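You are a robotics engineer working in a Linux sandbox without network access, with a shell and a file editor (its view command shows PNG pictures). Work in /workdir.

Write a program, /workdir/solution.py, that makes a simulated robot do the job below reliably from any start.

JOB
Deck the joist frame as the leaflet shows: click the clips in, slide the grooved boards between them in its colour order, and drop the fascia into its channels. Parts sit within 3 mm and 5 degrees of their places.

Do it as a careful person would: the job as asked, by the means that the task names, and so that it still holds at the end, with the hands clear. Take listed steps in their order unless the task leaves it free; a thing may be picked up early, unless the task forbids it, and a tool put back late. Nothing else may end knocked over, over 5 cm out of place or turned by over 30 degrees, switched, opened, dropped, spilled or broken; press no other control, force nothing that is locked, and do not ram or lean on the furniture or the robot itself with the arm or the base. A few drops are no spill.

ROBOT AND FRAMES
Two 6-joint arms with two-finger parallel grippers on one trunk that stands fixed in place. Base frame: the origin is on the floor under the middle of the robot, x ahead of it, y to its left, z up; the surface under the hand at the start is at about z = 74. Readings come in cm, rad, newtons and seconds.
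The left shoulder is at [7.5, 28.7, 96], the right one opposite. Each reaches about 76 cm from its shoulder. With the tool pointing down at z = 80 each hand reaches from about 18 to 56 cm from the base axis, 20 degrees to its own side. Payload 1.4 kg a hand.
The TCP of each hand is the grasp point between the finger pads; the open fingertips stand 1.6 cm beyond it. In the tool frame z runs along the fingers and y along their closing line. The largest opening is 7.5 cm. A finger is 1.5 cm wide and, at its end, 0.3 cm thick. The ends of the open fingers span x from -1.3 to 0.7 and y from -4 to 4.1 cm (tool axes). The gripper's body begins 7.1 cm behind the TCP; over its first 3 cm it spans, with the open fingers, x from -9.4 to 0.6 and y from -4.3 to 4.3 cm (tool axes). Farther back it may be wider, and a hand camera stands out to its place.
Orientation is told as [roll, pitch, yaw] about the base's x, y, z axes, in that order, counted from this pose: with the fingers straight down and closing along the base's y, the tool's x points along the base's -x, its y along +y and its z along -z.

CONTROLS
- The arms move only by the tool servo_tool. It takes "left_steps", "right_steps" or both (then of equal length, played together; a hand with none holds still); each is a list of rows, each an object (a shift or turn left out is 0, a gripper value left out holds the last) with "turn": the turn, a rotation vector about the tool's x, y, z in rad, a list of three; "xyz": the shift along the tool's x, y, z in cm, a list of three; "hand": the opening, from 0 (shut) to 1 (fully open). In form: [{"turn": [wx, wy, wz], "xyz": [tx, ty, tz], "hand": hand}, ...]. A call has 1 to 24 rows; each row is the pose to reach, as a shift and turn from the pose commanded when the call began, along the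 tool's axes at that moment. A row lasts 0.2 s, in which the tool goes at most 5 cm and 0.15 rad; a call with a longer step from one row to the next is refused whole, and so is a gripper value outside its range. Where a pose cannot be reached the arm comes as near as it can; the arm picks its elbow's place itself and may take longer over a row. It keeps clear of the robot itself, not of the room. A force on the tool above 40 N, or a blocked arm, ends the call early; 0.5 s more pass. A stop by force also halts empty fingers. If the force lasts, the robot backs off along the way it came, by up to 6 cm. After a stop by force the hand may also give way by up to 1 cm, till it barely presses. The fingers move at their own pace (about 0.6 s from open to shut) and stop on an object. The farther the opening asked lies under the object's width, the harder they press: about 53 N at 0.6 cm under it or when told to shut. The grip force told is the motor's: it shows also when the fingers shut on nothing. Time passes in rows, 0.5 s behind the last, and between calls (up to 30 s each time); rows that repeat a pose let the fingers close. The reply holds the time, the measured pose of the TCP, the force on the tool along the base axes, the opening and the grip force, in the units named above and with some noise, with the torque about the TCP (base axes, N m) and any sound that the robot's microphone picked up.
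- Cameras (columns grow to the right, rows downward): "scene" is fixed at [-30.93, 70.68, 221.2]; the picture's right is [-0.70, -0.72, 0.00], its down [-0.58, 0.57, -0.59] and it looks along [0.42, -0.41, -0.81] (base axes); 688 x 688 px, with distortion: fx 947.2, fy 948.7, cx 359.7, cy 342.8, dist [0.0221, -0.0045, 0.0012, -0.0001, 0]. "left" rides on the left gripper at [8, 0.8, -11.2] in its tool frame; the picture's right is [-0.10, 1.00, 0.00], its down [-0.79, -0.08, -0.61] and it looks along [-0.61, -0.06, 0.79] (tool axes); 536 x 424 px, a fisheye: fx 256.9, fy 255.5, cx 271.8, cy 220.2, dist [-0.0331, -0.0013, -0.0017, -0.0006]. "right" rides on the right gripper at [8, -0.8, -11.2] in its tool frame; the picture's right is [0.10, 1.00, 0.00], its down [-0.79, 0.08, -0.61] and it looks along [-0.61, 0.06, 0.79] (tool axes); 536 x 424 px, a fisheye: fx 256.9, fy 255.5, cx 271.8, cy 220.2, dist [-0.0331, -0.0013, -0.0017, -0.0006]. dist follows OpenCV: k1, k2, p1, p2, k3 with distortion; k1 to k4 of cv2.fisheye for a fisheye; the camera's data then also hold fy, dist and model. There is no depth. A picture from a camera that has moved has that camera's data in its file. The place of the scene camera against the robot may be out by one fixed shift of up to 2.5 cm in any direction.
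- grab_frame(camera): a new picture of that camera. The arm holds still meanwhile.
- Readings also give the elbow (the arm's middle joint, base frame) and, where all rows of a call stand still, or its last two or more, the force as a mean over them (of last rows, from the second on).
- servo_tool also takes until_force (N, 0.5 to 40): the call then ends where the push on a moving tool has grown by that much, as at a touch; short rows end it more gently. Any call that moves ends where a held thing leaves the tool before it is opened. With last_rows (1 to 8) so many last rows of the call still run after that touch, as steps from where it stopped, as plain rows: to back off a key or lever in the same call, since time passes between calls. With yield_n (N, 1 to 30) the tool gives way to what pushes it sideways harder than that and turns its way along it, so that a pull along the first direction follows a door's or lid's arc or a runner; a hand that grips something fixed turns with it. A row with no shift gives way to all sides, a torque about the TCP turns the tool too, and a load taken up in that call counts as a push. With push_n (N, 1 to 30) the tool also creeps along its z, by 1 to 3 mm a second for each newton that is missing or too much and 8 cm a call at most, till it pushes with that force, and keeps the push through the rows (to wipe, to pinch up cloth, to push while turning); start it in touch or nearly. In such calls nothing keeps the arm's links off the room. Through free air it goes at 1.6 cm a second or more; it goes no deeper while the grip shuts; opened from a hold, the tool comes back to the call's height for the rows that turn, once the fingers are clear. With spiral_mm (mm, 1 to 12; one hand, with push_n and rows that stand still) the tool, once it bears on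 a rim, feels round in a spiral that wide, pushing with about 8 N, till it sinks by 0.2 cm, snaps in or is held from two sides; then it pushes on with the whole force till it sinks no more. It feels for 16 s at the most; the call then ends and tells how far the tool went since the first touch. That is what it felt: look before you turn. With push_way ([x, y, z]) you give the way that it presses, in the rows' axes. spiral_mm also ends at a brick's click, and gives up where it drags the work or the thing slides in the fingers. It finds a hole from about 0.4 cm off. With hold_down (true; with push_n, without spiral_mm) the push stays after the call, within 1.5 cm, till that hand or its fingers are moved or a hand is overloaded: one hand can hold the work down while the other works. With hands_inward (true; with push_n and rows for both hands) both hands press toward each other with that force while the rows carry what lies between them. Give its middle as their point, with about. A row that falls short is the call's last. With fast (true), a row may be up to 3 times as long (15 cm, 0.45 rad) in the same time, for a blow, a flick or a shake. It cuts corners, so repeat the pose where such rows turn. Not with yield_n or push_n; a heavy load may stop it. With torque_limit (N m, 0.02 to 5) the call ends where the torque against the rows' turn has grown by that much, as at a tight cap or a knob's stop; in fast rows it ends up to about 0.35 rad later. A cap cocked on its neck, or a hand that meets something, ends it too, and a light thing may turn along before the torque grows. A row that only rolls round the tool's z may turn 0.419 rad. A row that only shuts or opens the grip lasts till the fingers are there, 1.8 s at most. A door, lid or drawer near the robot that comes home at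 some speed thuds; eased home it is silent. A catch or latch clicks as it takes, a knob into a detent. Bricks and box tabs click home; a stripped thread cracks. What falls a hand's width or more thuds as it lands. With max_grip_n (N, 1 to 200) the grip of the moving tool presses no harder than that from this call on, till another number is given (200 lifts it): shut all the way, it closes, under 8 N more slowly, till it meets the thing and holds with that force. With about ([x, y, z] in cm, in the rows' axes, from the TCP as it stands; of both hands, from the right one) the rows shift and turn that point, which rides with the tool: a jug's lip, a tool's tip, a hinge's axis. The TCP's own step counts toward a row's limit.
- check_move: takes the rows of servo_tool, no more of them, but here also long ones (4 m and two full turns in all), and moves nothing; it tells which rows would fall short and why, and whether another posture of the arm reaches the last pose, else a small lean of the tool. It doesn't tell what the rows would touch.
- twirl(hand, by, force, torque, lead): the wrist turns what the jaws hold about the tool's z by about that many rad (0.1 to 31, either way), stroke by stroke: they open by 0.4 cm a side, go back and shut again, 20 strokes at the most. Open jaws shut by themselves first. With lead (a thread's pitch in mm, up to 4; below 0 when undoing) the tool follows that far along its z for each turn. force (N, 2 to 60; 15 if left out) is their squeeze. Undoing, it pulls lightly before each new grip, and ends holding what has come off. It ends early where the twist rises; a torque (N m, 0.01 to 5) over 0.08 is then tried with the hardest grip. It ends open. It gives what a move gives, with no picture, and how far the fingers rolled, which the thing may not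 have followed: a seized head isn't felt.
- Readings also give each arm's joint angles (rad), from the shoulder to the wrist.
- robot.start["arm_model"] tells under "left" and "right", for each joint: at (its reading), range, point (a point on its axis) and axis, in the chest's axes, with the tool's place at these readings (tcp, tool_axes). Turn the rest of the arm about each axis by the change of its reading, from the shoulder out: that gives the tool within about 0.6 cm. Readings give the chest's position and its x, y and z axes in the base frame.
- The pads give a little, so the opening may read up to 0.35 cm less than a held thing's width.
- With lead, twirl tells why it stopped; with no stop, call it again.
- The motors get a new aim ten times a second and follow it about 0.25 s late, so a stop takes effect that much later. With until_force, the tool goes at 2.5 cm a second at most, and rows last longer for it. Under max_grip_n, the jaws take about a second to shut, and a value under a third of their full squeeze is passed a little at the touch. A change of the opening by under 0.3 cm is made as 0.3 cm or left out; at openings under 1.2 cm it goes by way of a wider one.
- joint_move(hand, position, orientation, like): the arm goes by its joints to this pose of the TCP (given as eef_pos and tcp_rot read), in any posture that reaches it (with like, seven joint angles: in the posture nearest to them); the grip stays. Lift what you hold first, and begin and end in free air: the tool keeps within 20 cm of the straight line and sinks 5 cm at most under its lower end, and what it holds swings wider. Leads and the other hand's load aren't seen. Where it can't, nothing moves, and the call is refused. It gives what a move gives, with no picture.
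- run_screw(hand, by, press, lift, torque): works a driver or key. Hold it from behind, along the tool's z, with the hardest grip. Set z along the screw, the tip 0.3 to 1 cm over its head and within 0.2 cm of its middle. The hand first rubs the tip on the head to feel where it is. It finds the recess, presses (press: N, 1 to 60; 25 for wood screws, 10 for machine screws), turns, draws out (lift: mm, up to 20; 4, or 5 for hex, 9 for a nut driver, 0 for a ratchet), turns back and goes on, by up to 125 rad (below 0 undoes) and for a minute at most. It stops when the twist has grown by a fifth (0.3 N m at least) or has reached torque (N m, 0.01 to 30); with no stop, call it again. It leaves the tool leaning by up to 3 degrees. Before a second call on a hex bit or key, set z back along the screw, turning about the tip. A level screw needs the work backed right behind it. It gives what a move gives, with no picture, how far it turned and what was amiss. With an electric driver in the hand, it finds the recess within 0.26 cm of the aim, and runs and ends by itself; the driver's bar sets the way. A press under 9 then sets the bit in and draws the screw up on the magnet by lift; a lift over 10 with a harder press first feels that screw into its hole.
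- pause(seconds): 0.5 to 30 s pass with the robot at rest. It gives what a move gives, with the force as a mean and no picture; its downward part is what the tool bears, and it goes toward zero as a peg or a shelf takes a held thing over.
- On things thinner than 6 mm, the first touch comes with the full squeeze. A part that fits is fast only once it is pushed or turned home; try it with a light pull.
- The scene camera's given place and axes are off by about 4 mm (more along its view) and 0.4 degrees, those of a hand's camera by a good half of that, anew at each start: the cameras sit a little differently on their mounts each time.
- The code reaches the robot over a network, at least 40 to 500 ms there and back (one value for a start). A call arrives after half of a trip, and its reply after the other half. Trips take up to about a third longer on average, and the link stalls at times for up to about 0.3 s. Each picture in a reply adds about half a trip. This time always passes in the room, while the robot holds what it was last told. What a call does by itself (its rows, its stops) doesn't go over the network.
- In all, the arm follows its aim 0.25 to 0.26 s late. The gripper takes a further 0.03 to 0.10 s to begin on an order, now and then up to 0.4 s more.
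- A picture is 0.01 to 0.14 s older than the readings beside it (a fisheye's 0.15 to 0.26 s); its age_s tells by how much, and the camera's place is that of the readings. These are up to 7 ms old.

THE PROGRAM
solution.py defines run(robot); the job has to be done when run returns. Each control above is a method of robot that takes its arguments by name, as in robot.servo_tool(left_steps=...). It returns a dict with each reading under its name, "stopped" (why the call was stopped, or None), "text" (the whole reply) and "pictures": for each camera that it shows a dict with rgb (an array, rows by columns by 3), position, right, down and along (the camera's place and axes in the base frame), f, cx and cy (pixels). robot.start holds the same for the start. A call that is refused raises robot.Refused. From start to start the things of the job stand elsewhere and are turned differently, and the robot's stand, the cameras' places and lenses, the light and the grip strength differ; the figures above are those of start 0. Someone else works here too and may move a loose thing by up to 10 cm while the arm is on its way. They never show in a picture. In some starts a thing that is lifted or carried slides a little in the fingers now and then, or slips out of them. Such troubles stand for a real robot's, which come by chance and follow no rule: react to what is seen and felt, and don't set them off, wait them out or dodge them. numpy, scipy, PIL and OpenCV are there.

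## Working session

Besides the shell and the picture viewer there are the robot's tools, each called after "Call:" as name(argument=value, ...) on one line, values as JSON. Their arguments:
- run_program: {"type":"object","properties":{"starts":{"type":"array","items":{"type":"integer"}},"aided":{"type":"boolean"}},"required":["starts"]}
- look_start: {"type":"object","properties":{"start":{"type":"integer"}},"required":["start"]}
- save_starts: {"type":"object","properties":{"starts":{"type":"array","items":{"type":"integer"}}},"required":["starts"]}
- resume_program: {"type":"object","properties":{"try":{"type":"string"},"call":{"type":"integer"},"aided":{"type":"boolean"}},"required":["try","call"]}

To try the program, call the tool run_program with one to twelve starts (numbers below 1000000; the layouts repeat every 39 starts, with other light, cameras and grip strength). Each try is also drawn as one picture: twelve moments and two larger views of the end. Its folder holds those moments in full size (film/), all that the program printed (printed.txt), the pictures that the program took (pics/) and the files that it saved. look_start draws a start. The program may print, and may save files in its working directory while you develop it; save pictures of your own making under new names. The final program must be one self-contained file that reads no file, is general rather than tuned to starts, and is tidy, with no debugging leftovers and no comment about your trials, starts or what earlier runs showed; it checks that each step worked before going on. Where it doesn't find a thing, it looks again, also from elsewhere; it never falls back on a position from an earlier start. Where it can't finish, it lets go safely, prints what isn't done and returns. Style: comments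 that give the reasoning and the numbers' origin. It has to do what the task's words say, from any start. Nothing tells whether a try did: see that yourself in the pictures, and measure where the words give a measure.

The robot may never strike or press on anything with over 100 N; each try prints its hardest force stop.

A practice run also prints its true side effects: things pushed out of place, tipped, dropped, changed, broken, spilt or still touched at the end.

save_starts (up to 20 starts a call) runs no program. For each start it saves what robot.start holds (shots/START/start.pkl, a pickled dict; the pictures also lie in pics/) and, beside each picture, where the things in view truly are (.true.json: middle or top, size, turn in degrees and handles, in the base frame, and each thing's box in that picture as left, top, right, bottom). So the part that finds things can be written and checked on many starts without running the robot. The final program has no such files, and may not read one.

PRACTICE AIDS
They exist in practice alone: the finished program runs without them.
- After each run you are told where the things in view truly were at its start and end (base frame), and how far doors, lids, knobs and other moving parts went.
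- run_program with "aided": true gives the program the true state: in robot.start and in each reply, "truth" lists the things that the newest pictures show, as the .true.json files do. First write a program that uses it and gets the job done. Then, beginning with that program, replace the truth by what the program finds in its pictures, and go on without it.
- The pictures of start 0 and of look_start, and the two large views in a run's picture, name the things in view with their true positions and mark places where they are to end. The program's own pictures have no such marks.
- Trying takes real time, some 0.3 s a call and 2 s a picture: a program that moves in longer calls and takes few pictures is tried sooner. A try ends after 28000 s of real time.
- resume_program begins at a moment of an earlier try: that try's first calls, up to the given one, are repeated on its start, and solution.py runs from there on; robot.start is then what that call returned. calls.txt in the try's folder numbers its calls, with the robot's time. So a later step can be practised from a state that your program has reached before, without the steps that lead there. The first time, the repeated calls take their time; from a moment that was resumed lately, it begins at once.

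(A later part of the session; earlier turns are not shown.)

Call:
run_program(starts=[41,44,45,47,52,56,57,58,59,62,63,64], aided=true)

```text
start 41: the program ran to its end; ended at 669 s after 376 calls; force stops 0; side effects: none; picture: runs/036_start41/film.png
truly, at the start (base frame, cm): grey grooved board middle [52.5, 23.2, 75.2], turned -91.0 degrees; beige grooved board middle [56.6, 33.4, 75.2], turned -80.0 degrees; red grooved board middle [30.3, 19.3, 75.2], turned -166.0 degrees; white fascia board middle [28.1, -19.4, 77.7], turned -83.0 degrees; black deck clip middle [39.2, -25.2, 76.6], turned -78.0 degrees; black deck clip middle [39.9, -28.9, 76.6], turned -78.0 degrees; black deck clip middle [40.7, -32.7, 76.6], turned -78.0 degrees; black deck clip middle [41.5, -36.4, 76.6], turned -78.0 degrees; black deck clip middle [44.1, -24.2, 76.6], turned -78.0 degrees; black deck clip middle [44.8, -27.9, 76.6], turned -78.0 degrees; black deck clip middle [45.6, -31.7, 76.6], turned -78.0 degrees; black deck clip middle [46.4, -35.4, 76.6], turned -78.0 degrees; clip holder middle [42.8, -30.3, 75.0], turned -78.0 degrees
truly, at the end (base frame, cm): grey grooved board middle [48.2, 6.4, 80.2], turned -90.0 degrees; beige grooved board middle [48.3, 0.0, 80.2], turned -90.0 degrees; red grooved board middle [48.2, -6.4, 80.2], turned -90.0 degrees; white fascia board middle [38.8, 0.0, 77.7], turned -90.0 degrees; black deck clip middle [53.2, -3.2, 79.6], turned -91.0 degrees; black deck clip middle [53.2, 3.2, 79.6], turned -91.0 degrees; black deck clip middle [53.2, 9.6, 79.6], turned -91.0 degrees; black deck clip middle [53.2, -9.6, 79.6], turned -90.0 degrees; black deck clip middle [43.2, 9.6, 79.6], turned -90.0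 degrees; black deck clip middle [43.2, 3.2, 79.6], turned -90.0 degrees; black deck clip middle [43.2, -3.2, 79.6], turned -90.0 degrees; black deck clip middle [43.2, -9.6, 79.6], turned -90.0 degrees; clip holder middle [42.0, -30.2, 75.0], turned -78.0 degrees; orange border piece middle [42.2, 48.9, 75.1], turned -1.0 degrees; brown border piece middle [42.2, 55.5, 75.1], turned 1.0 degrees
! caught True
! back out grey board [-6.22  0.09 -1.23]
! caught True
! back out grey board [-6.21  0.13 -1.11]
! push again 0.4162399852922736
! push again 0.16962155526720046
! []
 112 pics 720s

start 44: the program ran to its end; ended at 796 s after 423 calls; force stops 0; side effects: none; picture: runs/036_start44/film.png
truly, at the start (base frame, cm): grey grooved board middle [46.1, 33.2, 75.2], turned -94.0 degrees; beige grooved board middle [55.3, 44.5, 75.2], turned -87.0 degrees; red grooved board middle [26.1, 31.7, 75.2], turned -4.0 degrees; white fascia board middle [25.0, -5.4, 77.7], turned -88.0 degrees; black deck clip middle [42.3, -11.8, 76.6], turned -130.0 degrees; black deck clip middle [39.9, -14.8, 76.6], turned -130.0 degrees; black deck clip middle [37.4, -17.7, 76.6], turned -130.0 degrees; black deck clip middle [35.0, -20.6, 76.6], turned -130.0 degrees; black deck clip middle [46.1, -15.0, 76.6], turned -130.0 degrees; black deck clip middle [43.7, -18.0, 76.6], turned -130.0 degrees; black deck clip middle [41.3, -20.9, 76.6], turned -130.0 degrees; black deck clip middle [38.9, -23.8, 76.6], turned -130.0 degrees; folded blue t-shirt middle [34.8, -55.2, 77.1], turned -89.0 degrees; folded blue t-shirt middle [35.1, -54.8, 75.0], turned -91.0 degrees; clip holder middle [40.6, -17.8, 75.0], turned -130.0 degrees
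truly, at the end (base frame, cm): grey grooved board middle [43.2, 16.5, 80.2], turned -90.0 degrees; beige grooved board middle [43.2, 10.0, 80.2], turned -89.0 degrees; red grooved board middle [43.2, 3.6, 80.2], turned -90.0 degrees; white fascia board middle [33.8, 10.1, 77.7], turned -90.0 degrees; black deck clip middle [48.2, 19.6, 79.6], turned -90.0 degrees; black deck clip middle [48.2, 13.2, 79.6], turned -89.0 degrees; black deck clip middle [48.2, 0.4, 79.6], turned -91.0 degrees; black deck clip middle [38.2, 19.6, 79.6], turned -89.0 degrees; black deck clip middle [38.2, 13.2, 79.6], turned -90.0 degrees; black deck clip middle [38.2, 6.8, 79.6], turned -90.0 degrees; black deck clip middle [38.2, 0.4, 79.6], turned -90.0 degrees; clip holder middle [40.1, -17.6, 75.0], turned -128.0 degrees; folded blue t-shirt middle [34.8, -55.2, 77.1], turned -89.0 degrees; folded blue t-shirt middle [35.1, -54.8, 75.0], turned -91.0 degrees; orange border piece middle [37.2, 58.9, 75.1], turned -1.0 degrees
! rim
! 233.6 ['heard: pop']
! rim
! back out grey board [-7.02  0.77 -1.3 ]
! caught True
! back out grey board [-6.21  0.29 -1.44]
! back out beige board [-8.51  0.8  -1.01]
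! caught True
! back out red board [-5.89 -0.73 -0.39]
! []
 129 pics 855s

start 45: the program ran to its end; ended at 618 s after 336 calls; force stops 0; side effects: none; picture: runs/036_start45/film.png
truly, at the start (base frame, cm): grey grooved board middle [45.6, 21.7, 75.2], turned -78.0 degrees; beige grooved board middle [56.4, 31.6, 75.2], turned -92.0 degrees; red grooved board middle [26.8, 21.3, 75.2], turned -25.0 degrees; white fascia board middle [28.1, -26.2, 77.7], turned -101.0 degrees; black deck clip middle [43.1, -25.6, 76.6], turned -76.0 degrees; black deck clip middle [44.1, -29.3, 76.6], turned -76.0 degrees; black deck clip middle [45.0, -33.0, 76.6], turned -76.0 degrees; black deck clip middle [46.0, -36.7, 76.6], turned -76.0 degrees; black deck clip middle [48.0, -24.4, 76.6], turned -76.0 degrees; black deck clip middle [48.9, -28.1, 76.6], turned -76.0 degrees; black deck clip middle [49.9, -31.8, 76.6], turned -76.0 degrees; black deck clip middle [50.8, -35.4, 76.6], turned -76.0 degrees; folded blue t-shirt middle [34.8, -65.2, 77.1], turned -89.0 degrees; folded blue t-shirt middle [35.1, -64.8, 75.0], turned -91.0 degrees; clip holder middle [47.0, -30.5, 75.0], turned -76.0 degrees; deck leaflet middle [69.1, -4.2, 87.3], turned -98.0 degrees
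truly, at the end (base frame, cm): grey grooved board middle [43.2, 6.4, 80.2], turned -90.0 degrees; beige grooved board middle [43.3, 0.0, 80.2], turned -90.0 degrees; red grooved board middle [43.3, -6.4, 80.2], turned -90.0 degrees; white fascia board middle [33.8, 0.1, 77.7], turned -90.0 degrees; black deck clip middle [48.2, 3.2, 79.6], turned -90.0 degrees; black deck clip middle [48.2, 9.6, 79.6], turned -91.0 degrees; black deck clip middle [48.2, -3.2, 79.6], turned -91.0 degrees; black deck clip middle [48.2, -9.6, 79.6], turned -90.0 degrees; black deck clip middle [38.2, 9.6, 79.6], turned -90.0 degrees; black deck clip middle [38.2, 3.2, 79.6], turned -90.0 degrees; black deck clip middle [38.2, -3.2, 79.6], turned -90.0 degrees; black deck clip middle [38.2, -9.6, 79.6], turned -90.0 degrees; clip holder middle [46.4, -30.7, 75.0], turned -75.0 degrees; orange border piece middle [37.2, 48.9, 75.1], turned -1.0 degrees; brown border piece middle [37.2, 55.5, 75.1], turned 1.0 degrees; orange border piece middle [53.2, 48.9, 75.1], turned -1.0 degrees
! caught True
! back out grey board [-6.06 -0.03 -0.68]
! caught True
! back out red board [-5.91  0.03 -0.4 ]
! []
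 107 pics 696s

start 47: the program ran to its end; ended at 861 s after 397 calls; force stops 0; side effects: none; picture: runs/036_start47/film.png
truly, at the start (base frame, cm): grey grooved board middle [60.9, 27.0, 75.2], turned -79.0 degrees; beige grooved board middle [57.8, 39.8, 75.2], turned -91.0 degrees; red grooved board middle [38.9, 31.4, 75.2], turned 140.0 degrees; white fascia board middle [35.5, -16.6, 77.7], turned -109.0 degrees; black deck clip middle [45.3, -18.3, 76.6], turned -88.0 degrees; black deck clip middle [45.4, -22.1, 76.6], turned -88.0 degrees; black deck clip middle [45.5, -25.9, 76.6], turned -88.0 degrees; black deck clip middle [45.6, -29.7, 76.6], turned -88.0 degrees; black deck clip middle [50.3, -18.2, 76.6], turned -88.0 degrees; black deck clip middle [50.4, -22.0, 76.6], turned -88.0 degrees; black deck clip middle [50.5, -25.8, 76.6], turned -88.0 degrees; black deck clip middle [50.6, -29.6, 76.6], turned -88.0 degrees; folded blue t-shirt middle [44.8, -60.2, 77.1], turned -89.0 degrees; folded blue t-shirt middle [45.1, -59.8, 75.0], turned -91.0 degrees; clip holder middle [48.0, -24.0, 75.0], turned -88.0 degrees
truly, at the end (base frame, cm): grey grooved board middle [60.9, 27.0, 75.2], turned -79.0 degrees; beige grooved board middle [57.8, 39.8, 75.2], turned -91.0 degrees; red grooved board middle [38.9, 31.4, 75.2], turned 140.0 degrees; white fascia board middle [27.9, -22.5, 74.8], turned -95.0 degrees; black deck clip middle [58.2, 14.6, 79.6], turned -90.0 degrees; black deck clip middle [58.2, 8.2, 79.6], turned -90.0 degrees; black deck clip middle [58.2, -4.6, 79.6], turned -90.0 degrees; black deck clip middle [58.2, 1.8, 79.6], turned -91.0 degrees; black deck clip middle [48.2, 14.6, 79.6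], turned -90.0 degrees; black deck clip middle [48.2, 8.2, 79.6], turned -91.0 degrees; black deck clip middle [48.2, 1.8, 79.6], turned -90.0 degrees; black deck clip middle [48.2, -4.6, 79.6], turned -91.0 degrees; clip holder middle [47.1, -24.1, 75.0], turned -88.0 degrees; orange border piece middle [47.2, 53.9, 75.1], turned -1.0 degrees; folded blue t-shirt middle [44.8, -60.2, 77.1], turned -89.0 degrees; folded blue t-shirt middle [45.1, -59.8, 75.0], turned -91.0 degrees
! rim
! 550.6 ['heard: thud']
! 527.2 550.6 what the right hand held has slipped out
! 612.8 590.9 the left arm was stopped on its way
! 672.0 648.9 the fascia is nowhere to be seen
! 734.0 709.2 the fascia is nowhere to be seen
! 794.4 771.1 the fascia is nowhere to be seen
! 854.3 831.4 the fascia is nowhere to be seen
! ['the grey board']
 139 pics 789s

start 52: the program ran to its end; ended at 624 s after 346 calls; force stops 0; side effects: none; picture: runs/036_start52/film.png
truly, at the start (base frame, cm): grey grooved board middle [50.6, 25.6, 75.2], turned -83.0 degrees; beige grooved board middle [59.9, 35.3, 75.2], turned 99.0 degrees; red grooved board middle [29.4, 20.9, 75.2], turned 29.0 degrees; white fascia board middle [28.3, -20.7, 77.7], turned -98.0 degrees; black deck clip middle [45.2, -15.1, 76.6], turned -127.0 degrees; black deck clip middle [42.9, -18.1, 76.6], turned -127.0 degrees; black deck clip middle [40.6, -21.2, 76.6], turned -127.0 degrees; black deck clip middle [38.4, -24.2, 76.6], turned -127.0 degrees; black deck clip middle [49.2, -18.1, 76.6], turned -127.0 degrees; black deck clip middle [46.9, -21.1, 76.6], turned -127.0 degrees; black deck clip middle [44.7, -24.2, 76.6], turned -127.0 degrees; black deck clip middle [42.4, -27.2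, 76.6], turned -127.0 degrees; clip holder middle [43.8, -21.2, 75.0], turned -127.0 degrees; folded blue t-shirt middle [39.7, -60.2, 77.1], turned -89.0 degrees; folded blue t-shirt middle [40.0, -59.8, 75.0], turned -91.0 degrees
truly, at the end (base frame, cm): grey grooved board middle [48.3, 11.4, 80.2], turned -90.0 degrees; beige grooved board middle [48.2, 5.0, 80.2], turned 90.0 degrees; red grooved board middle [48.3, -1.5, 80.2], turned 90.0 degrees; white fascia board middle [38.7, 4.9, 77.7], turned -90.0 degrees; black deck clip middle [53.2, 14.6, 79.6], turned -89.0 degrees; black deck clip middle [53.2, 1.8, 79.6], turned -90.0 degrees; black deck clip middle [53.2, -4.6, 79.6], turned -90.0 degrees; black deck clip middle [43.2, 8.2, 79.6], turned -90.0 degrees; black deck clip middle [53.2, 8.2, 79.6], turned -91.0 degrees; black deck clip middle [43.2, 14.6, 79.6], turned -90.0 degrees; black deck clip middle [43.2, 1.8, 79.6], turned -89.0 degrees; black deck clip middle [43.2, -4.6, 79.6], turned -90.0 degrees; clip holder middle [43.4, -20.9, 75.0], turned -126.0 degrees; orange border piece middle [42.2, 53.9, 75.1], turned -1.0 degrees; folded blue t-shirt middle [39.7, -60.2, 77.1], turned -89.0 degrees; folded blue t-shirt middle [40.0, -59.8, 75.0], turned -91.0 degrees
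! rim
! caught True
! back out red board [-6.06  0.04 -0.41]
! []
 110 pics 691s

start 56: the program ran to its end; ended at 714 s after 399 calls; force stops 0; side effects: none; picture: runs/036_start56/film.png
truly, at the start (base frame, cm): grey grooved board middle [62.7, 22.9, 75.2], turned -88.0 degrees; beige grooved board middle [62.8, 33.9, 75.2], turned -85.0 degrees; red grooved board middle [42.9, 29.1, 75.2], turned 22.0 degrees; white fascia board middle [28.6, -23.3, 77.7], turned -95.0 degrees; black deck clip middle [47.4, -20.0, 76.6], turned -97.0 degrees; black deck clip middle [47.0, -23.7, 76.6], turned -97.0 degrees; black deck clip middle [46.5, -27.5, 76.6], turned -97.0 degrees; black deck clip middle [46.1, -31.3, 76.6], turned -97.0 degrees; black deck clip middle [52.4, -20.6, 76.6], turned -97.0 degrees; black deck clip middle [51.9, -24.3, 76.6], turned -97.0 degrees; black deck clip middle [51.5, -28.1, 76.6], turned -97.0 degrees; black deck clip middle [51.0, -31.9, 76.6], turned -97.0 degrees; folded blue t-shirt middle [44.7, -65.2, 77.1], turned -89.0 degrees; folded blue t-shirt middle [45.0, -64.8, 75.0], turned -91.0 degrees; clip holder middle [49.2, -25.9, 75.0], turned -97.0 degrees
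truly, at the end (base frame, cm): grey grooved board middle [53.2, 6.4, 80.2], turned -91.0 degrees; beige grooved board middle [53.3, 0.0, 80.2], turned -90.0 degrees; red grooved board middle [53.3, -6.4, 80.2], turned 90.0 degrees; white fascia board middle [43.7, -0.1, 77.7], turned -90.0 degrees; black deck clip middle [58.2, 9.6, 79.6], turned -90.0 degrees; black deck clip middle [58.2, -3.2, 79.6], turned -92.0 degrees; black deck clip middle [58.2, -9.6, 79.6], turned -91.0 degrees; black deck clip middle [48.2, 9.6, 79.6], turned -91.0 degrees; black deck clip middle [58.2, 3.2, 79.6], turned -91.0 degrees; black deck clip middle [48.2, 3.2, 79.6], turned -90.0 degrees; black deck clip middle [48.2, -3.2, 79.6], turned -90.0 degrees; black deck clip middle [48.2, -9.6, 79.6], turned -91.0 degrees; clip holder middle [48.5, -26.0, 75.0], turned -96.0 degrees; orange border piece middle [47.2, 48.9, 75.1], turned -1.0 degrees; brown border piece middle [47.2, 55.5, 75.1], turned 1.0 degrees
! rim
! 389.3 385.1 the grey board has been moved
! caught True
! back out grey board [-6.03 -0.13 -0.55]
! []
 121 pics 746s

start 57: the program ran to its end; ended at 1046 s after 548 calls; force stops 0; side effects: none; picture: runs/036_start57/film.png
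truly, at the start (base frame, cm): grey grooved board middle [55.5, 20.1, 75.2], turned -81.0 degrees; beige grooved board middle [64.0, 32.7, 75.2], turned 82.0 degrees; red grooved board middle [34.6, 24.2, 75.2], turned -25.0 degrees; white fascia board middle [29.5, -27.8, 77.7], turned -91.0 degrees; black deck clip middle [47.8, -20.2, 76.6], turned -81.0 degrees; black deck clip middle [48.4, -23.9, 76.6], turned -81.0 degrees; black deck clip middle [49.1, -27.7, 76.6], turned -81.0 degrees; black deck clip middle [49.7, -31.4, 76.6], turned -81.0 degrees; black deck clip middle [52.8, -19.3, 76.6], turned -81.0 degrees; black deck clip middle [53.4, -23.1, 76.6], turned -81.0 degrees; black deck clip middle [54.0, -26.8, 76.6], turned -81.0 degrees; black deck clip middle [54.6, -30.6, 76.6], turned -81.0 degrees; folded blue t-shirt middle [44.7, -65.2, 77.1], turned -89.0 degrees; folded blue t-shirt middle [45.0, -64.8, 75.0], turned -91.0 degrees; clip holder middle [51.2, -25.4, 75.0], turned -81.0 degrees
truly, at the end (base frame, cm): grey grooved board middle [53.3, 6.4, 80.2], turned -90.0 degrees; beige grooved board middle [49.9, 0.0, 80.2], turned 91.0 degrees; red grooved board middle [34.6, 24.2, 75.2], turned -25.0 degrees; white fascia board middle [29.5, -27.8, 77.7], turned -91.0 degrees; black deck clip middle [58.2, 9.6, 79.6], turned -89.0 degrees; black deck clip middle [58.2, -3.2, 79.6], turned -91.0 degrees; black deck clip middle [58.2, -9.6, 79.6], turned -91.0 degrees; black deck clip middle [58.2, 3.2, 79.6], turned -91.0 degrees; black deck clip middle [48.2, 9.6, 79.6], turned -91.0 degrees; black deck clip middle [48.2, 3.2, 79.6], turned -91.0 degrees; black deck clip middle [48.2, -3.2, 79.6], turned -91.0 degrees; black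 deck clip middle [48.2, -9.6, 79.6], turned -91.0 degrees; clip holder middle [50.4, -25.5, 75.0], turned -80.0 degrees; orange border piece middle [47.2, 48.9, 75.1], turned -1.0 degrees; brown border piece middle [47.2, 55.5, 75.1], turned 1.0 degrees
! rim
! 414.1 410.6 the grey board is not where it was
! guide in 4.768382976716941 0.7997192978736617
! guide in 4.758191804018491 0.8266662424007388
! push again 3.35774954907807
! push again 3.360967885362534
! push again 3.356303669221459
! push again 3.363828101116235
! push again 3.359410359311175
! 681.3 549.1 the beige board stops short of the back stop
! push again 3.305039707367259
! push again 3.316660566042046
! push again 3.328725786988448
! push again 3.3307373942587866
! push again 3.3367458518199715
! push again 3.3361531075596123
! push again 3.343238012106747
! 753.2 690.4 the beige board stops short of the back stop
! push again 3.309062605009389
! push again 3.3249404360187693
! push again 3.333659593621297
! push again 3.3432220193327105
! push again 3.3553629504593747
! push again 3.3627019882925335
! push again 3.378810582155044
! 823.8 762.3 the beige board stops short of the back stop
! push again 3.307255125690366
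! push again 3.31710638659286
! push again 3.329799295216283
! push again 3.342372296776661
! push again 3.348047022339255
! push again 3.350812280089782
! push again 3.3546195687684577
! 896.2 832.9 the beige board stops short of the back stop
! push again 3.3090282128744235
! push again 3.332419124207952
! push again 3.341988366311913
! push again 3.355050728387374
! push again 3.3662976187315685
! push again 3.3722213221048882
! push again 3.3776836466225166
! 967.2 905.3 the beige board stops short of the back stop
! push again 3.3194883692942074
! push again 3.3312067753183747
! push again 3.3487205120426093
! push again 3.3593312301842975
! push again 3.369432444863115
! push again 3.3794575388381087
! push again 3.3805579988941687
! 1039.2 976.3 the beige board stops short of the back stop
! ['the beige board']
 140 pics 898s

start 58: the program ran to its end; ended at 62 s after 42 calls; force stops 0; side effects: none; picture: runs/036_start58/film.png
truly, at the start (base frame, cm): grey grooved board middle [56.6, 25.5, 75.2], turned -94.0 degrees; beige grooved board middle [56.0, 36.5, 75.2], turned -108.0 degrees; red grooved board middle [38.2, 28.1, 75.2], turned 22.0 degrees; white fascia board middle [43.2, -25.7, 77.7], turned -98.0 degrees; black deck clip middle [51.1, -16.4, 76.6], turned -69.0 degrees; black deck clip middle [52.5, -20.0, 76.6], turned -69.0 degrees; black deck clip middle [53.8, -23.5, 76.6], turned -69.0 degrees; black deck clip middle [55.2, -27.1, 76.6], turned -69.0 degrees; black deck clip middle [55.7, -14.6, 76.6], turned -69.0 degrees; black deck clip middle [57.1, -18.2, 76.6], turned -69.0 degrees; black deck clip middle [58.5, -21.7, 76.6], turned -69.0 degrees; black deck clip middle [59.9, -25.2, 76.6],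 turned -69.0 degrees; folded blue t-shirt middle [44.8, -60.2, 77.1], turned -89.0 degrees; folded blue t-shirt middle [45.1, -59.8, 75.0], turned -91.0 degrees
truly, at the end (base frame, cm): grey grooved board middle [56.6, 25.5, 75.2], turned -94.0 degrees; beige grooved board middle [56.0, 36.5, 75.2], turned -108.0 degrees; red grooved board middle [38.2, 28.1, 75.2], turned 22.0 degrees; white fascia board middle [43.2, -25.7, 77.7], turned -98.0 degrees; black deck clip middle [51.1, -16.4, 76.6], turned -69.0 degrees; black deck clip middle [52.5, -20.0, 76.6], turned -69.0 degrees; black deck clip middle [53.8, -23.5, 76.6], turned -69.0 degrees; black deck clip middle [55.2, -27.1, 76.6], turned -69.0 degrees; black deck clip middle [55.7, -14.6, 76.6], turned -69.0 degrees; black deck clip middle [57.1, -18.2, 76.6], turned -69.0 degrees; black deck clip middle [58.5, -21.7, 76.6], turned -69.0 degrees; black deck clip middle [59.9, -25.2, 76.6], turned -69.0 degrees; clip holder middle [55.5, -20.8, 75.0], turned -69.0 degrees; folded blue t-shirt middle [44.8, -60.2, 77.1], turned -89.0 degrees; orange border piece middle [47.2, 53.9, 75.1], turned -1.0 degrees; folded blue t-shirt middle [45.1, -59.8, 75.0], turned -91.0 degrees
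! 16.0 12.0 the clip holder has been moved
! 28.1 12.0 the fingers missed the fin
! 41.4 12.0 the fingers missed the fin
! 44.0 12.0 the clip holder has been moved
! 47.2 12.0 the clip holder has been moved
! 54.2 12.0 the clip holder has been moved
! ['clip 1']
 14 pics 72s

start 59: the program ran to its end; ended at 798 s after 441 calls; force stops 0; side effects: none; picture: runs/036_start59/film.png
truly, at the start (base frame, cm): grey grooved board middle [45.9, 26.6, 75.2], turned -93.0 degrees; beige grooved board middle [45.3, 35.7, 75.2], turned -91.0 degrees; red grooved board middle [25.7, 22.2, 75.2], turned 13.0 degrees; white fascia board middle [24.2, -18.5, 77.7], turned -92.0 degrees; black deck clip middle [34.1, -15.7, 76.6], turned -99.0 degrees; black deck clip middle [33.5, -19.5, 76.6], turned -99.0 degrees; black deck clip middle [32.9, -23.2, 76.6], turned -99.0 degrees; black deck clip middle [32.3, -27.0, 76.6], turned -99.0 degrees; black deck clip middle [39.0, -16.5, 76.6], turned -99.0 degrees; black deck clip middle [38.4, -20.2, 76.6], turned -99.0 degrees; black deck clip middle [37.9, -24.0, 76.6], turned -99.0 degrees; black deck clip middle [37.3, -27.7, 76.6], turned -99.0 degrees; clip holder middle [35.7, -21.7, 75.0], turned -99.0 degrees; folded blue t-shirt middle [34.7, -60.2, 77.1], turned -89.0 degrees; folded blue t-shirt middle [35.0, -59.8, 75.0], turned -91.0 degrees
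truly, at the end (base frame, cm): grey grooved board middle [43.2, 11.4, 80.2], turned -90.0 degrees; beige grooved board middle [43.2, 5.0, 80.2], turned -90.0 degrees; red grooved board middle [43.2, -1.4, 80.2], turned 90.0 degrees; white fascia board middle [33.8, 5.0, 77.7], turned -90.0 degrees; black deck clip middle [48.2, 14.6, 79.6], turned -90.0 degrees; black deck clip middle [38.2, 8.2, 79.6], turned -90.0 degrees; black deck clip middle [38.2, 1.8, 79.6], turned -89.0 degrees; black deck clip middle [38.2, -4.6, 79.6], turned -90.0 degrees; black deck clip middle [48.2, 8.2, 79.6], turned -90.0 degrees; black deck clip middle [48.2, 1.8, 79.6], turned -90.0 degrees; black deck clip middle [48.2, -4.6, 79.6], turned -90.0 degrees; black deck clip middle [38.2, 14.6, 79.6], turned -90.0 degrees; clip holder middle [35.3, -21.6, 75.0], turned -99.0 degrees; orange border piece middle [37.2, 53.9, 75.1], turned -1.0 degrees; folded blue t-shirt middle [34.7, -60.2, 77.1], turned -89.0 degrees; folded blue t-shirt middle [35.0, -59.8, 75.0], turned -91.0 degrees
! rim
! rim
! rim
! rim
! rim
! rim
! 52.9 281.9 the clip does not find its slot
! rim
! rim
! rim
! rim
! caught True
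! back out beige board [-6.14 -0.24 -0.56]
! guide in 4.9344398116059605 0.23013087751604436
! push again 0.4801101072237426
! []
 135 pics 833s

start 62: the program ran to its end; ended at 651 s after 384 calls; force stops 0; side effects: none; picture: runs/036_start62/film.png
truly, at the start (base frame, cm): grey grooved board middle [44.9, 27.2, 75.2], turned -87.0 degrees; beige grooved board middle [43.7, 39.5, 75.2], turned -89.0 degrees; red grooved board middle [29.2, 21.3, 75.2], turned 3.0 degrees; white fascia board middle [23.9, -27.3, 77.7], turned -110.0 degrees; black deck clip middle [33.9, -18.1, 76.6], turned -68.0 degrees; black deck clip middle [35.4, -21.7, 76.6], turned -68.0 degrees; black deck clip middle [36.8, -25.2, 76.6], turned -68.0 degrees; black deck clip middle [38.2, -28.7, 76.6], turned -68.0 degrees; black deck clip middle [38.6, -16.3, 76.6], turned -68.0 degrees; black deck clip middle [40.0, -19.8, 76.6], turned -68.0 degrees; black deck clip middle [41.4, -23.3, 76.6], turned -68.0 degrees; black deck clip middle [42.9, -26.8, 76.6], turned -68.0 degrees; clip holder middle [38.4, -22.5, 75.0], turned -68.0 degrees
truly, at the end (base frame, cm): grey grooved board middle [43.3, 11.5, 80.2], turned -90.0 degrees; beige grooved board middle [43.3, 5.0, 80.2], turned -90.0 degrees; red grooved board middle [43.2, -1.4, 80.2], turned 90.0 degrees; white fascia board middle [33.8, 5.0, 77.7], turned -90.0 degrees; black deck clip middle [48.2, 14.6, 79.6], turned -90.0 degrees; black deck clip middle [48.2, 8.2, 79.6], turned -90.0 degrees; black deck clip middle [48.2, 1.8, 79.6], turned -90.0 degrees; black deck clip middle [48.2, -4.6, 79.6], turned -90.0 degrees; black deck clip middle [38.2, 14.6, 79.6], turned -90.0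 degrees; black deck clip middle [38.2, 8.2, 79.6], turned -90.0 degrees; black deck clip middle [38.2, 1.8, 79.6], turned -90.0 degrees; black deck clip middle [38.2, -4.6, 79.6], turned -90.0 degrees; clip holder middle [38.0, -22.6, 75.0], turned -68.0 degrees; orange border piece middle [37.2, 53.9, 75.1], turned -1.0 degrees; folded blue t-shirt middle [34.7, -60.2, 77.1], turned -89.0 degrees; folded blue t-shirt middle [35.0, -59.8, 75.0], turned -91.0 degrees
! ledge missed [ 3.06 -0.03 -0.08]
! 548.8 551.8 the fascia does not show in the fingers
! []
 117 pics 702s

start 63: the program ran to its end; ended at 677 s after 348 calls; force stops 0; side effects: none; picture: runs/036_start63/film.png
truly, at the start (base frame, cm): grey grooved board middle [50.3, 20.7, 75.2], turned -87.0 degrees; beige grooved board middle [55.5, 32.1, 75.2], turned -114.0 degrees; red grooved board middle [30.2, 28.8, 75.2], turned 3.0 degrees; white fascia board middle [26.3, -20.9, 77.7], turned -107.0 degrees; black deck clip middle [36.3, -20.9, 76.6], turned -93.0 degrees; black deck clip middle [36.1, -24.7, 76.6], turned -93.0 degrees; black deck clip middle [35.9, -28.5, 76.6], turned -93.0 degrees; black deck clip middle [35.6, -32.3, 76.6], turned -93.0 degrees; black deck clip middle [41.3, -21.2, 76.6], turned -93.0 degrees; black deck clip middle [41.1, -25.0, 76.6], turned -93.0 degrees; black deck clip middle [40.9, -28.8, 76.6], turned -93.0 degrees; black deck clip middle [40.6, -32.5, 76.6], turned -93.0 degrees; clip holder middle [38.5, -26.7, 75.0], turned -93.0 degrees
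truly, at the end (base frame, cm): grey grooved board middle [43.2, 6.4, 80.2], turned -90.0 degrees; beige grooved board middle [43.2, 0.0, 80.2], turned -90.0 degrees; red grooved board middle [43.3, -6.4, 80.2], turned 90.0 degrees; white fascia board middle [33.8, 0.0, 77.7], turned -90.0 degrees; black deck clip middle [48.2, 3.2, 79.6], turned -90.0 degrees; black deck clip middle [48.2, -3.2, 79.6], turned -90.0 degrees; black deck clip middle [48.2, 9.6, 79.6], turned -90.0 degrees; black deck clip middle [48.2, -9.6, 79.6], turned -90.0 degrees; black deck clip middle [38.2, 9.6, 79.6], turned -90.0 degrees; black deck clip middle [38.2, 3.2, 79.6], turned -90.0 degrees; black deck clip middle [38.2, -3.2, 79.6], turned -89.0 degrees; black deck clip middle [38.2, -9.6, 79.6], turned -90.0 degrees; clip holder middle [38.1, -26.7, 75.0], turned -94.0 degrees; orange border piece middle [37.2, 48.9, 75.1], turned -1.0 degrees; brown border piece middle [37.2, 55.5, 75.1], turned 1.0 degrees; orange border piece middle [53.2, 48.9, 75.1], turned -1.0 degrees
! caught True
! back out beige board [-6.24 -0.34 -0.09]
! []
 106 pics 703s

start 64: the program ran to its end; ended at 842 s after 413 calls; force stops 0; side effects: none; picture: runs/036_start64/film.png
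truly, at the start (base frame, cm): grey grooved board middle [61.4, 23.9, 75.2], turned -89.0 degrees; beige grooved board middle [55.1, 34.7, 75.2], turned -87.0 degrees; red grooved board middle [41.1, 27.0, 75.2], turned 7.0 degrees; white fascia board middle [35.8, -16.3, 77.7], turned -85.0 degrees; black deck clip middle [48.5, -24.9, 76.6], turned -79.0 degrees; black deck clip middle [49.2, -28.7, 76.6], turned -79.0 degrees; black deck clip middle [49.9, -32.4, 76.6], turned -79.0 degrees; black deck clip middle [50.6, -36.1, 76.6], turned -79.0 degrees; black deck clip middle [53.4, -24.0, 76.6], turned -79.0 degrees; black deck clip middle [54.1, -27.8, 76.6], turned -79.0 degrees; black deck clip middle [54.8, -31.5, 76.6], turned -79.0 degrees; black deck clip middle [55.5, -35.2, 76.6], turned -79.0 degrees; folded blue t-shirt middle [44.7, -65.2, 77.1], turned -89.0 degrees; folded blue t-shirt middle [45.0, -64.8, 75.0], turned -91.0 degrees; clip holder middle [52.0, -30.1, 75.0], turned -79.0 degrees
truly, at the end (base frame, cm): grey grooved board middle [53.2, 6.4, 80.2], turned -90.0 degrees; beige grooved board middle [53.3, 0.0, 80.2], turned -90.0 degrees; red grooved board middle [53.3, -6.4, 80.2], turned 90.0 degrees; white fascia board middle [43.7, -0.1, 77.7], turned -90.0 degrees; black deck clip middle [58.2, -3.2, 79.6], turned -90.0 degrees; black deck clip middle [58.2, 9.6, 79.6], turned -90.0 degrees; black deck clip middle [58.2, 3.2, 79.6], turned -91.0 degrees; black deck clip middle [58.2, -9.6, 79.6], turned -90.0 degrees; black deck clip middle [48.2, 3.2, 79.6], turned -90.0 degrees; black deck clip middle [48.2, 9.6, 79.6], turned -90.0 degrees; black deck clip middle [48.2, -3.2, 79.6], turned -90.0 degrees; black deck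 clip middle [48.2, -9.6, 79.6], turned -91.0 degrees; clip holder middle [51.3, -30.2, 75.0], turned -79.0 degrees; orange border piece middle [47.2, 48.9, 75.1], turned -1.0 degrees; brown border piece middle [47.2, 55.5, 75.1], turned 1.0 degrees
! 14.6 39.5 the right arm does not reach that far
! rim
! rim
! caught True
! back out red board [-6.03 -0.1  -0.15]
! caught True
! back out red board [-5.93 -0.17  0.02]
! []
 127 pics 840s
```

```bash
cd /workdir && ls && wc -l src/*.py && cat build.sh x8.py && ls runs 2>/dev/null | tail -5; cat ctx.sh; cat plan_b.out | grep -i "no hand" | head
```

```text
acc.py
acc2.py
acc3.py
ba.pkl
ba.py
base0.py
build.sh
ch.py
cl.py
co.pkl
co.py
co2.pkl
co2.py
co3.py
co4.py
core.py
ctx.sh
distr.py
dv.py
e1.py
e2.py
e3.py
ed.py
edge.py
f0.py
f1.py
f2.py
f3.py
fing.py
fing2.py
fpos.pkl
g1.py
g2.py
g3.py
g4.py
hull.py
k1.py
k10.py
k11.py
k12.py
k2.py
k9.py
kin.py
last.sh
lay.py
lib.py
m0.py
pf.py
pics
plan.out
plan.py
plan2.out
plan2.py
plan_b.out
q1.py
q10.py
q11.py
q12.py
q2.py
q3.py
q4.py
q5.py
q6.py
q7.py
q8.py
q9.py
r1.py
re1.py
runs
shots
solution.py
src
src_027
src_031
st.py
start0
t1.py
t2.py
t3.py
t4.py
t5.py
tr.py
v
vw.py
w1.py
w2.py
white.pkl
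x10.py
x11.py
x12.py
x3.py
x4.py
x5.py
x6.py
x7.py
x8.py
x9.py
    97 src/10_geom.py
   342 src/20_vision.py
   158 src/30_parts.py
   296 src/40_hand.py
   257 src/50_room.py
   191 src/60_clips.py
    83 src/65_watch.py
   205 src/70_porter.py
   246 src/75_boards.py
    98 src/80_fascia.py
    36 src/85_job.py
    37 src/89_dev.py
  2046 total
#!/bin/bash
# usage: build.sh [experiment.py]   (debug build)
cd /workdir; cat src/[0-9]*.py > core.py; cp core.py solution.py
if [ -n "$1" ]; then cat $1 >> solution.py; fi
python -c "import ast;ast.parse(open('solution.py').read())"
def run(robot): dev_run(robot,work)
036_start58
036_start59
036_start62
036_start63
036_start64
#!/bin/bash
# usage: ctx.sh run pattern nth before after [keepmoves]
f=/workdir/runs/$1/trace.txt; [ -f $f ] || f=$(ls -d /workdir/runs/${1}* | tail -1)/trace.txt
n=$(grep -n -- "$2" $f | sed -n ${3:-1}p | cut -d: -f1)
sed -n "$((n-${4:-12})),$((n+${5:-0}))p" $f | sed -e 's/ \+/ /g' -e 's/\[ /[/g' -e 's/ \]/]/g' | awk '/^ ?pic /{p=$2; next} {if(p!=""){printf "#%s",p; p=""} print}' | cut -c1-${W:-200}
```

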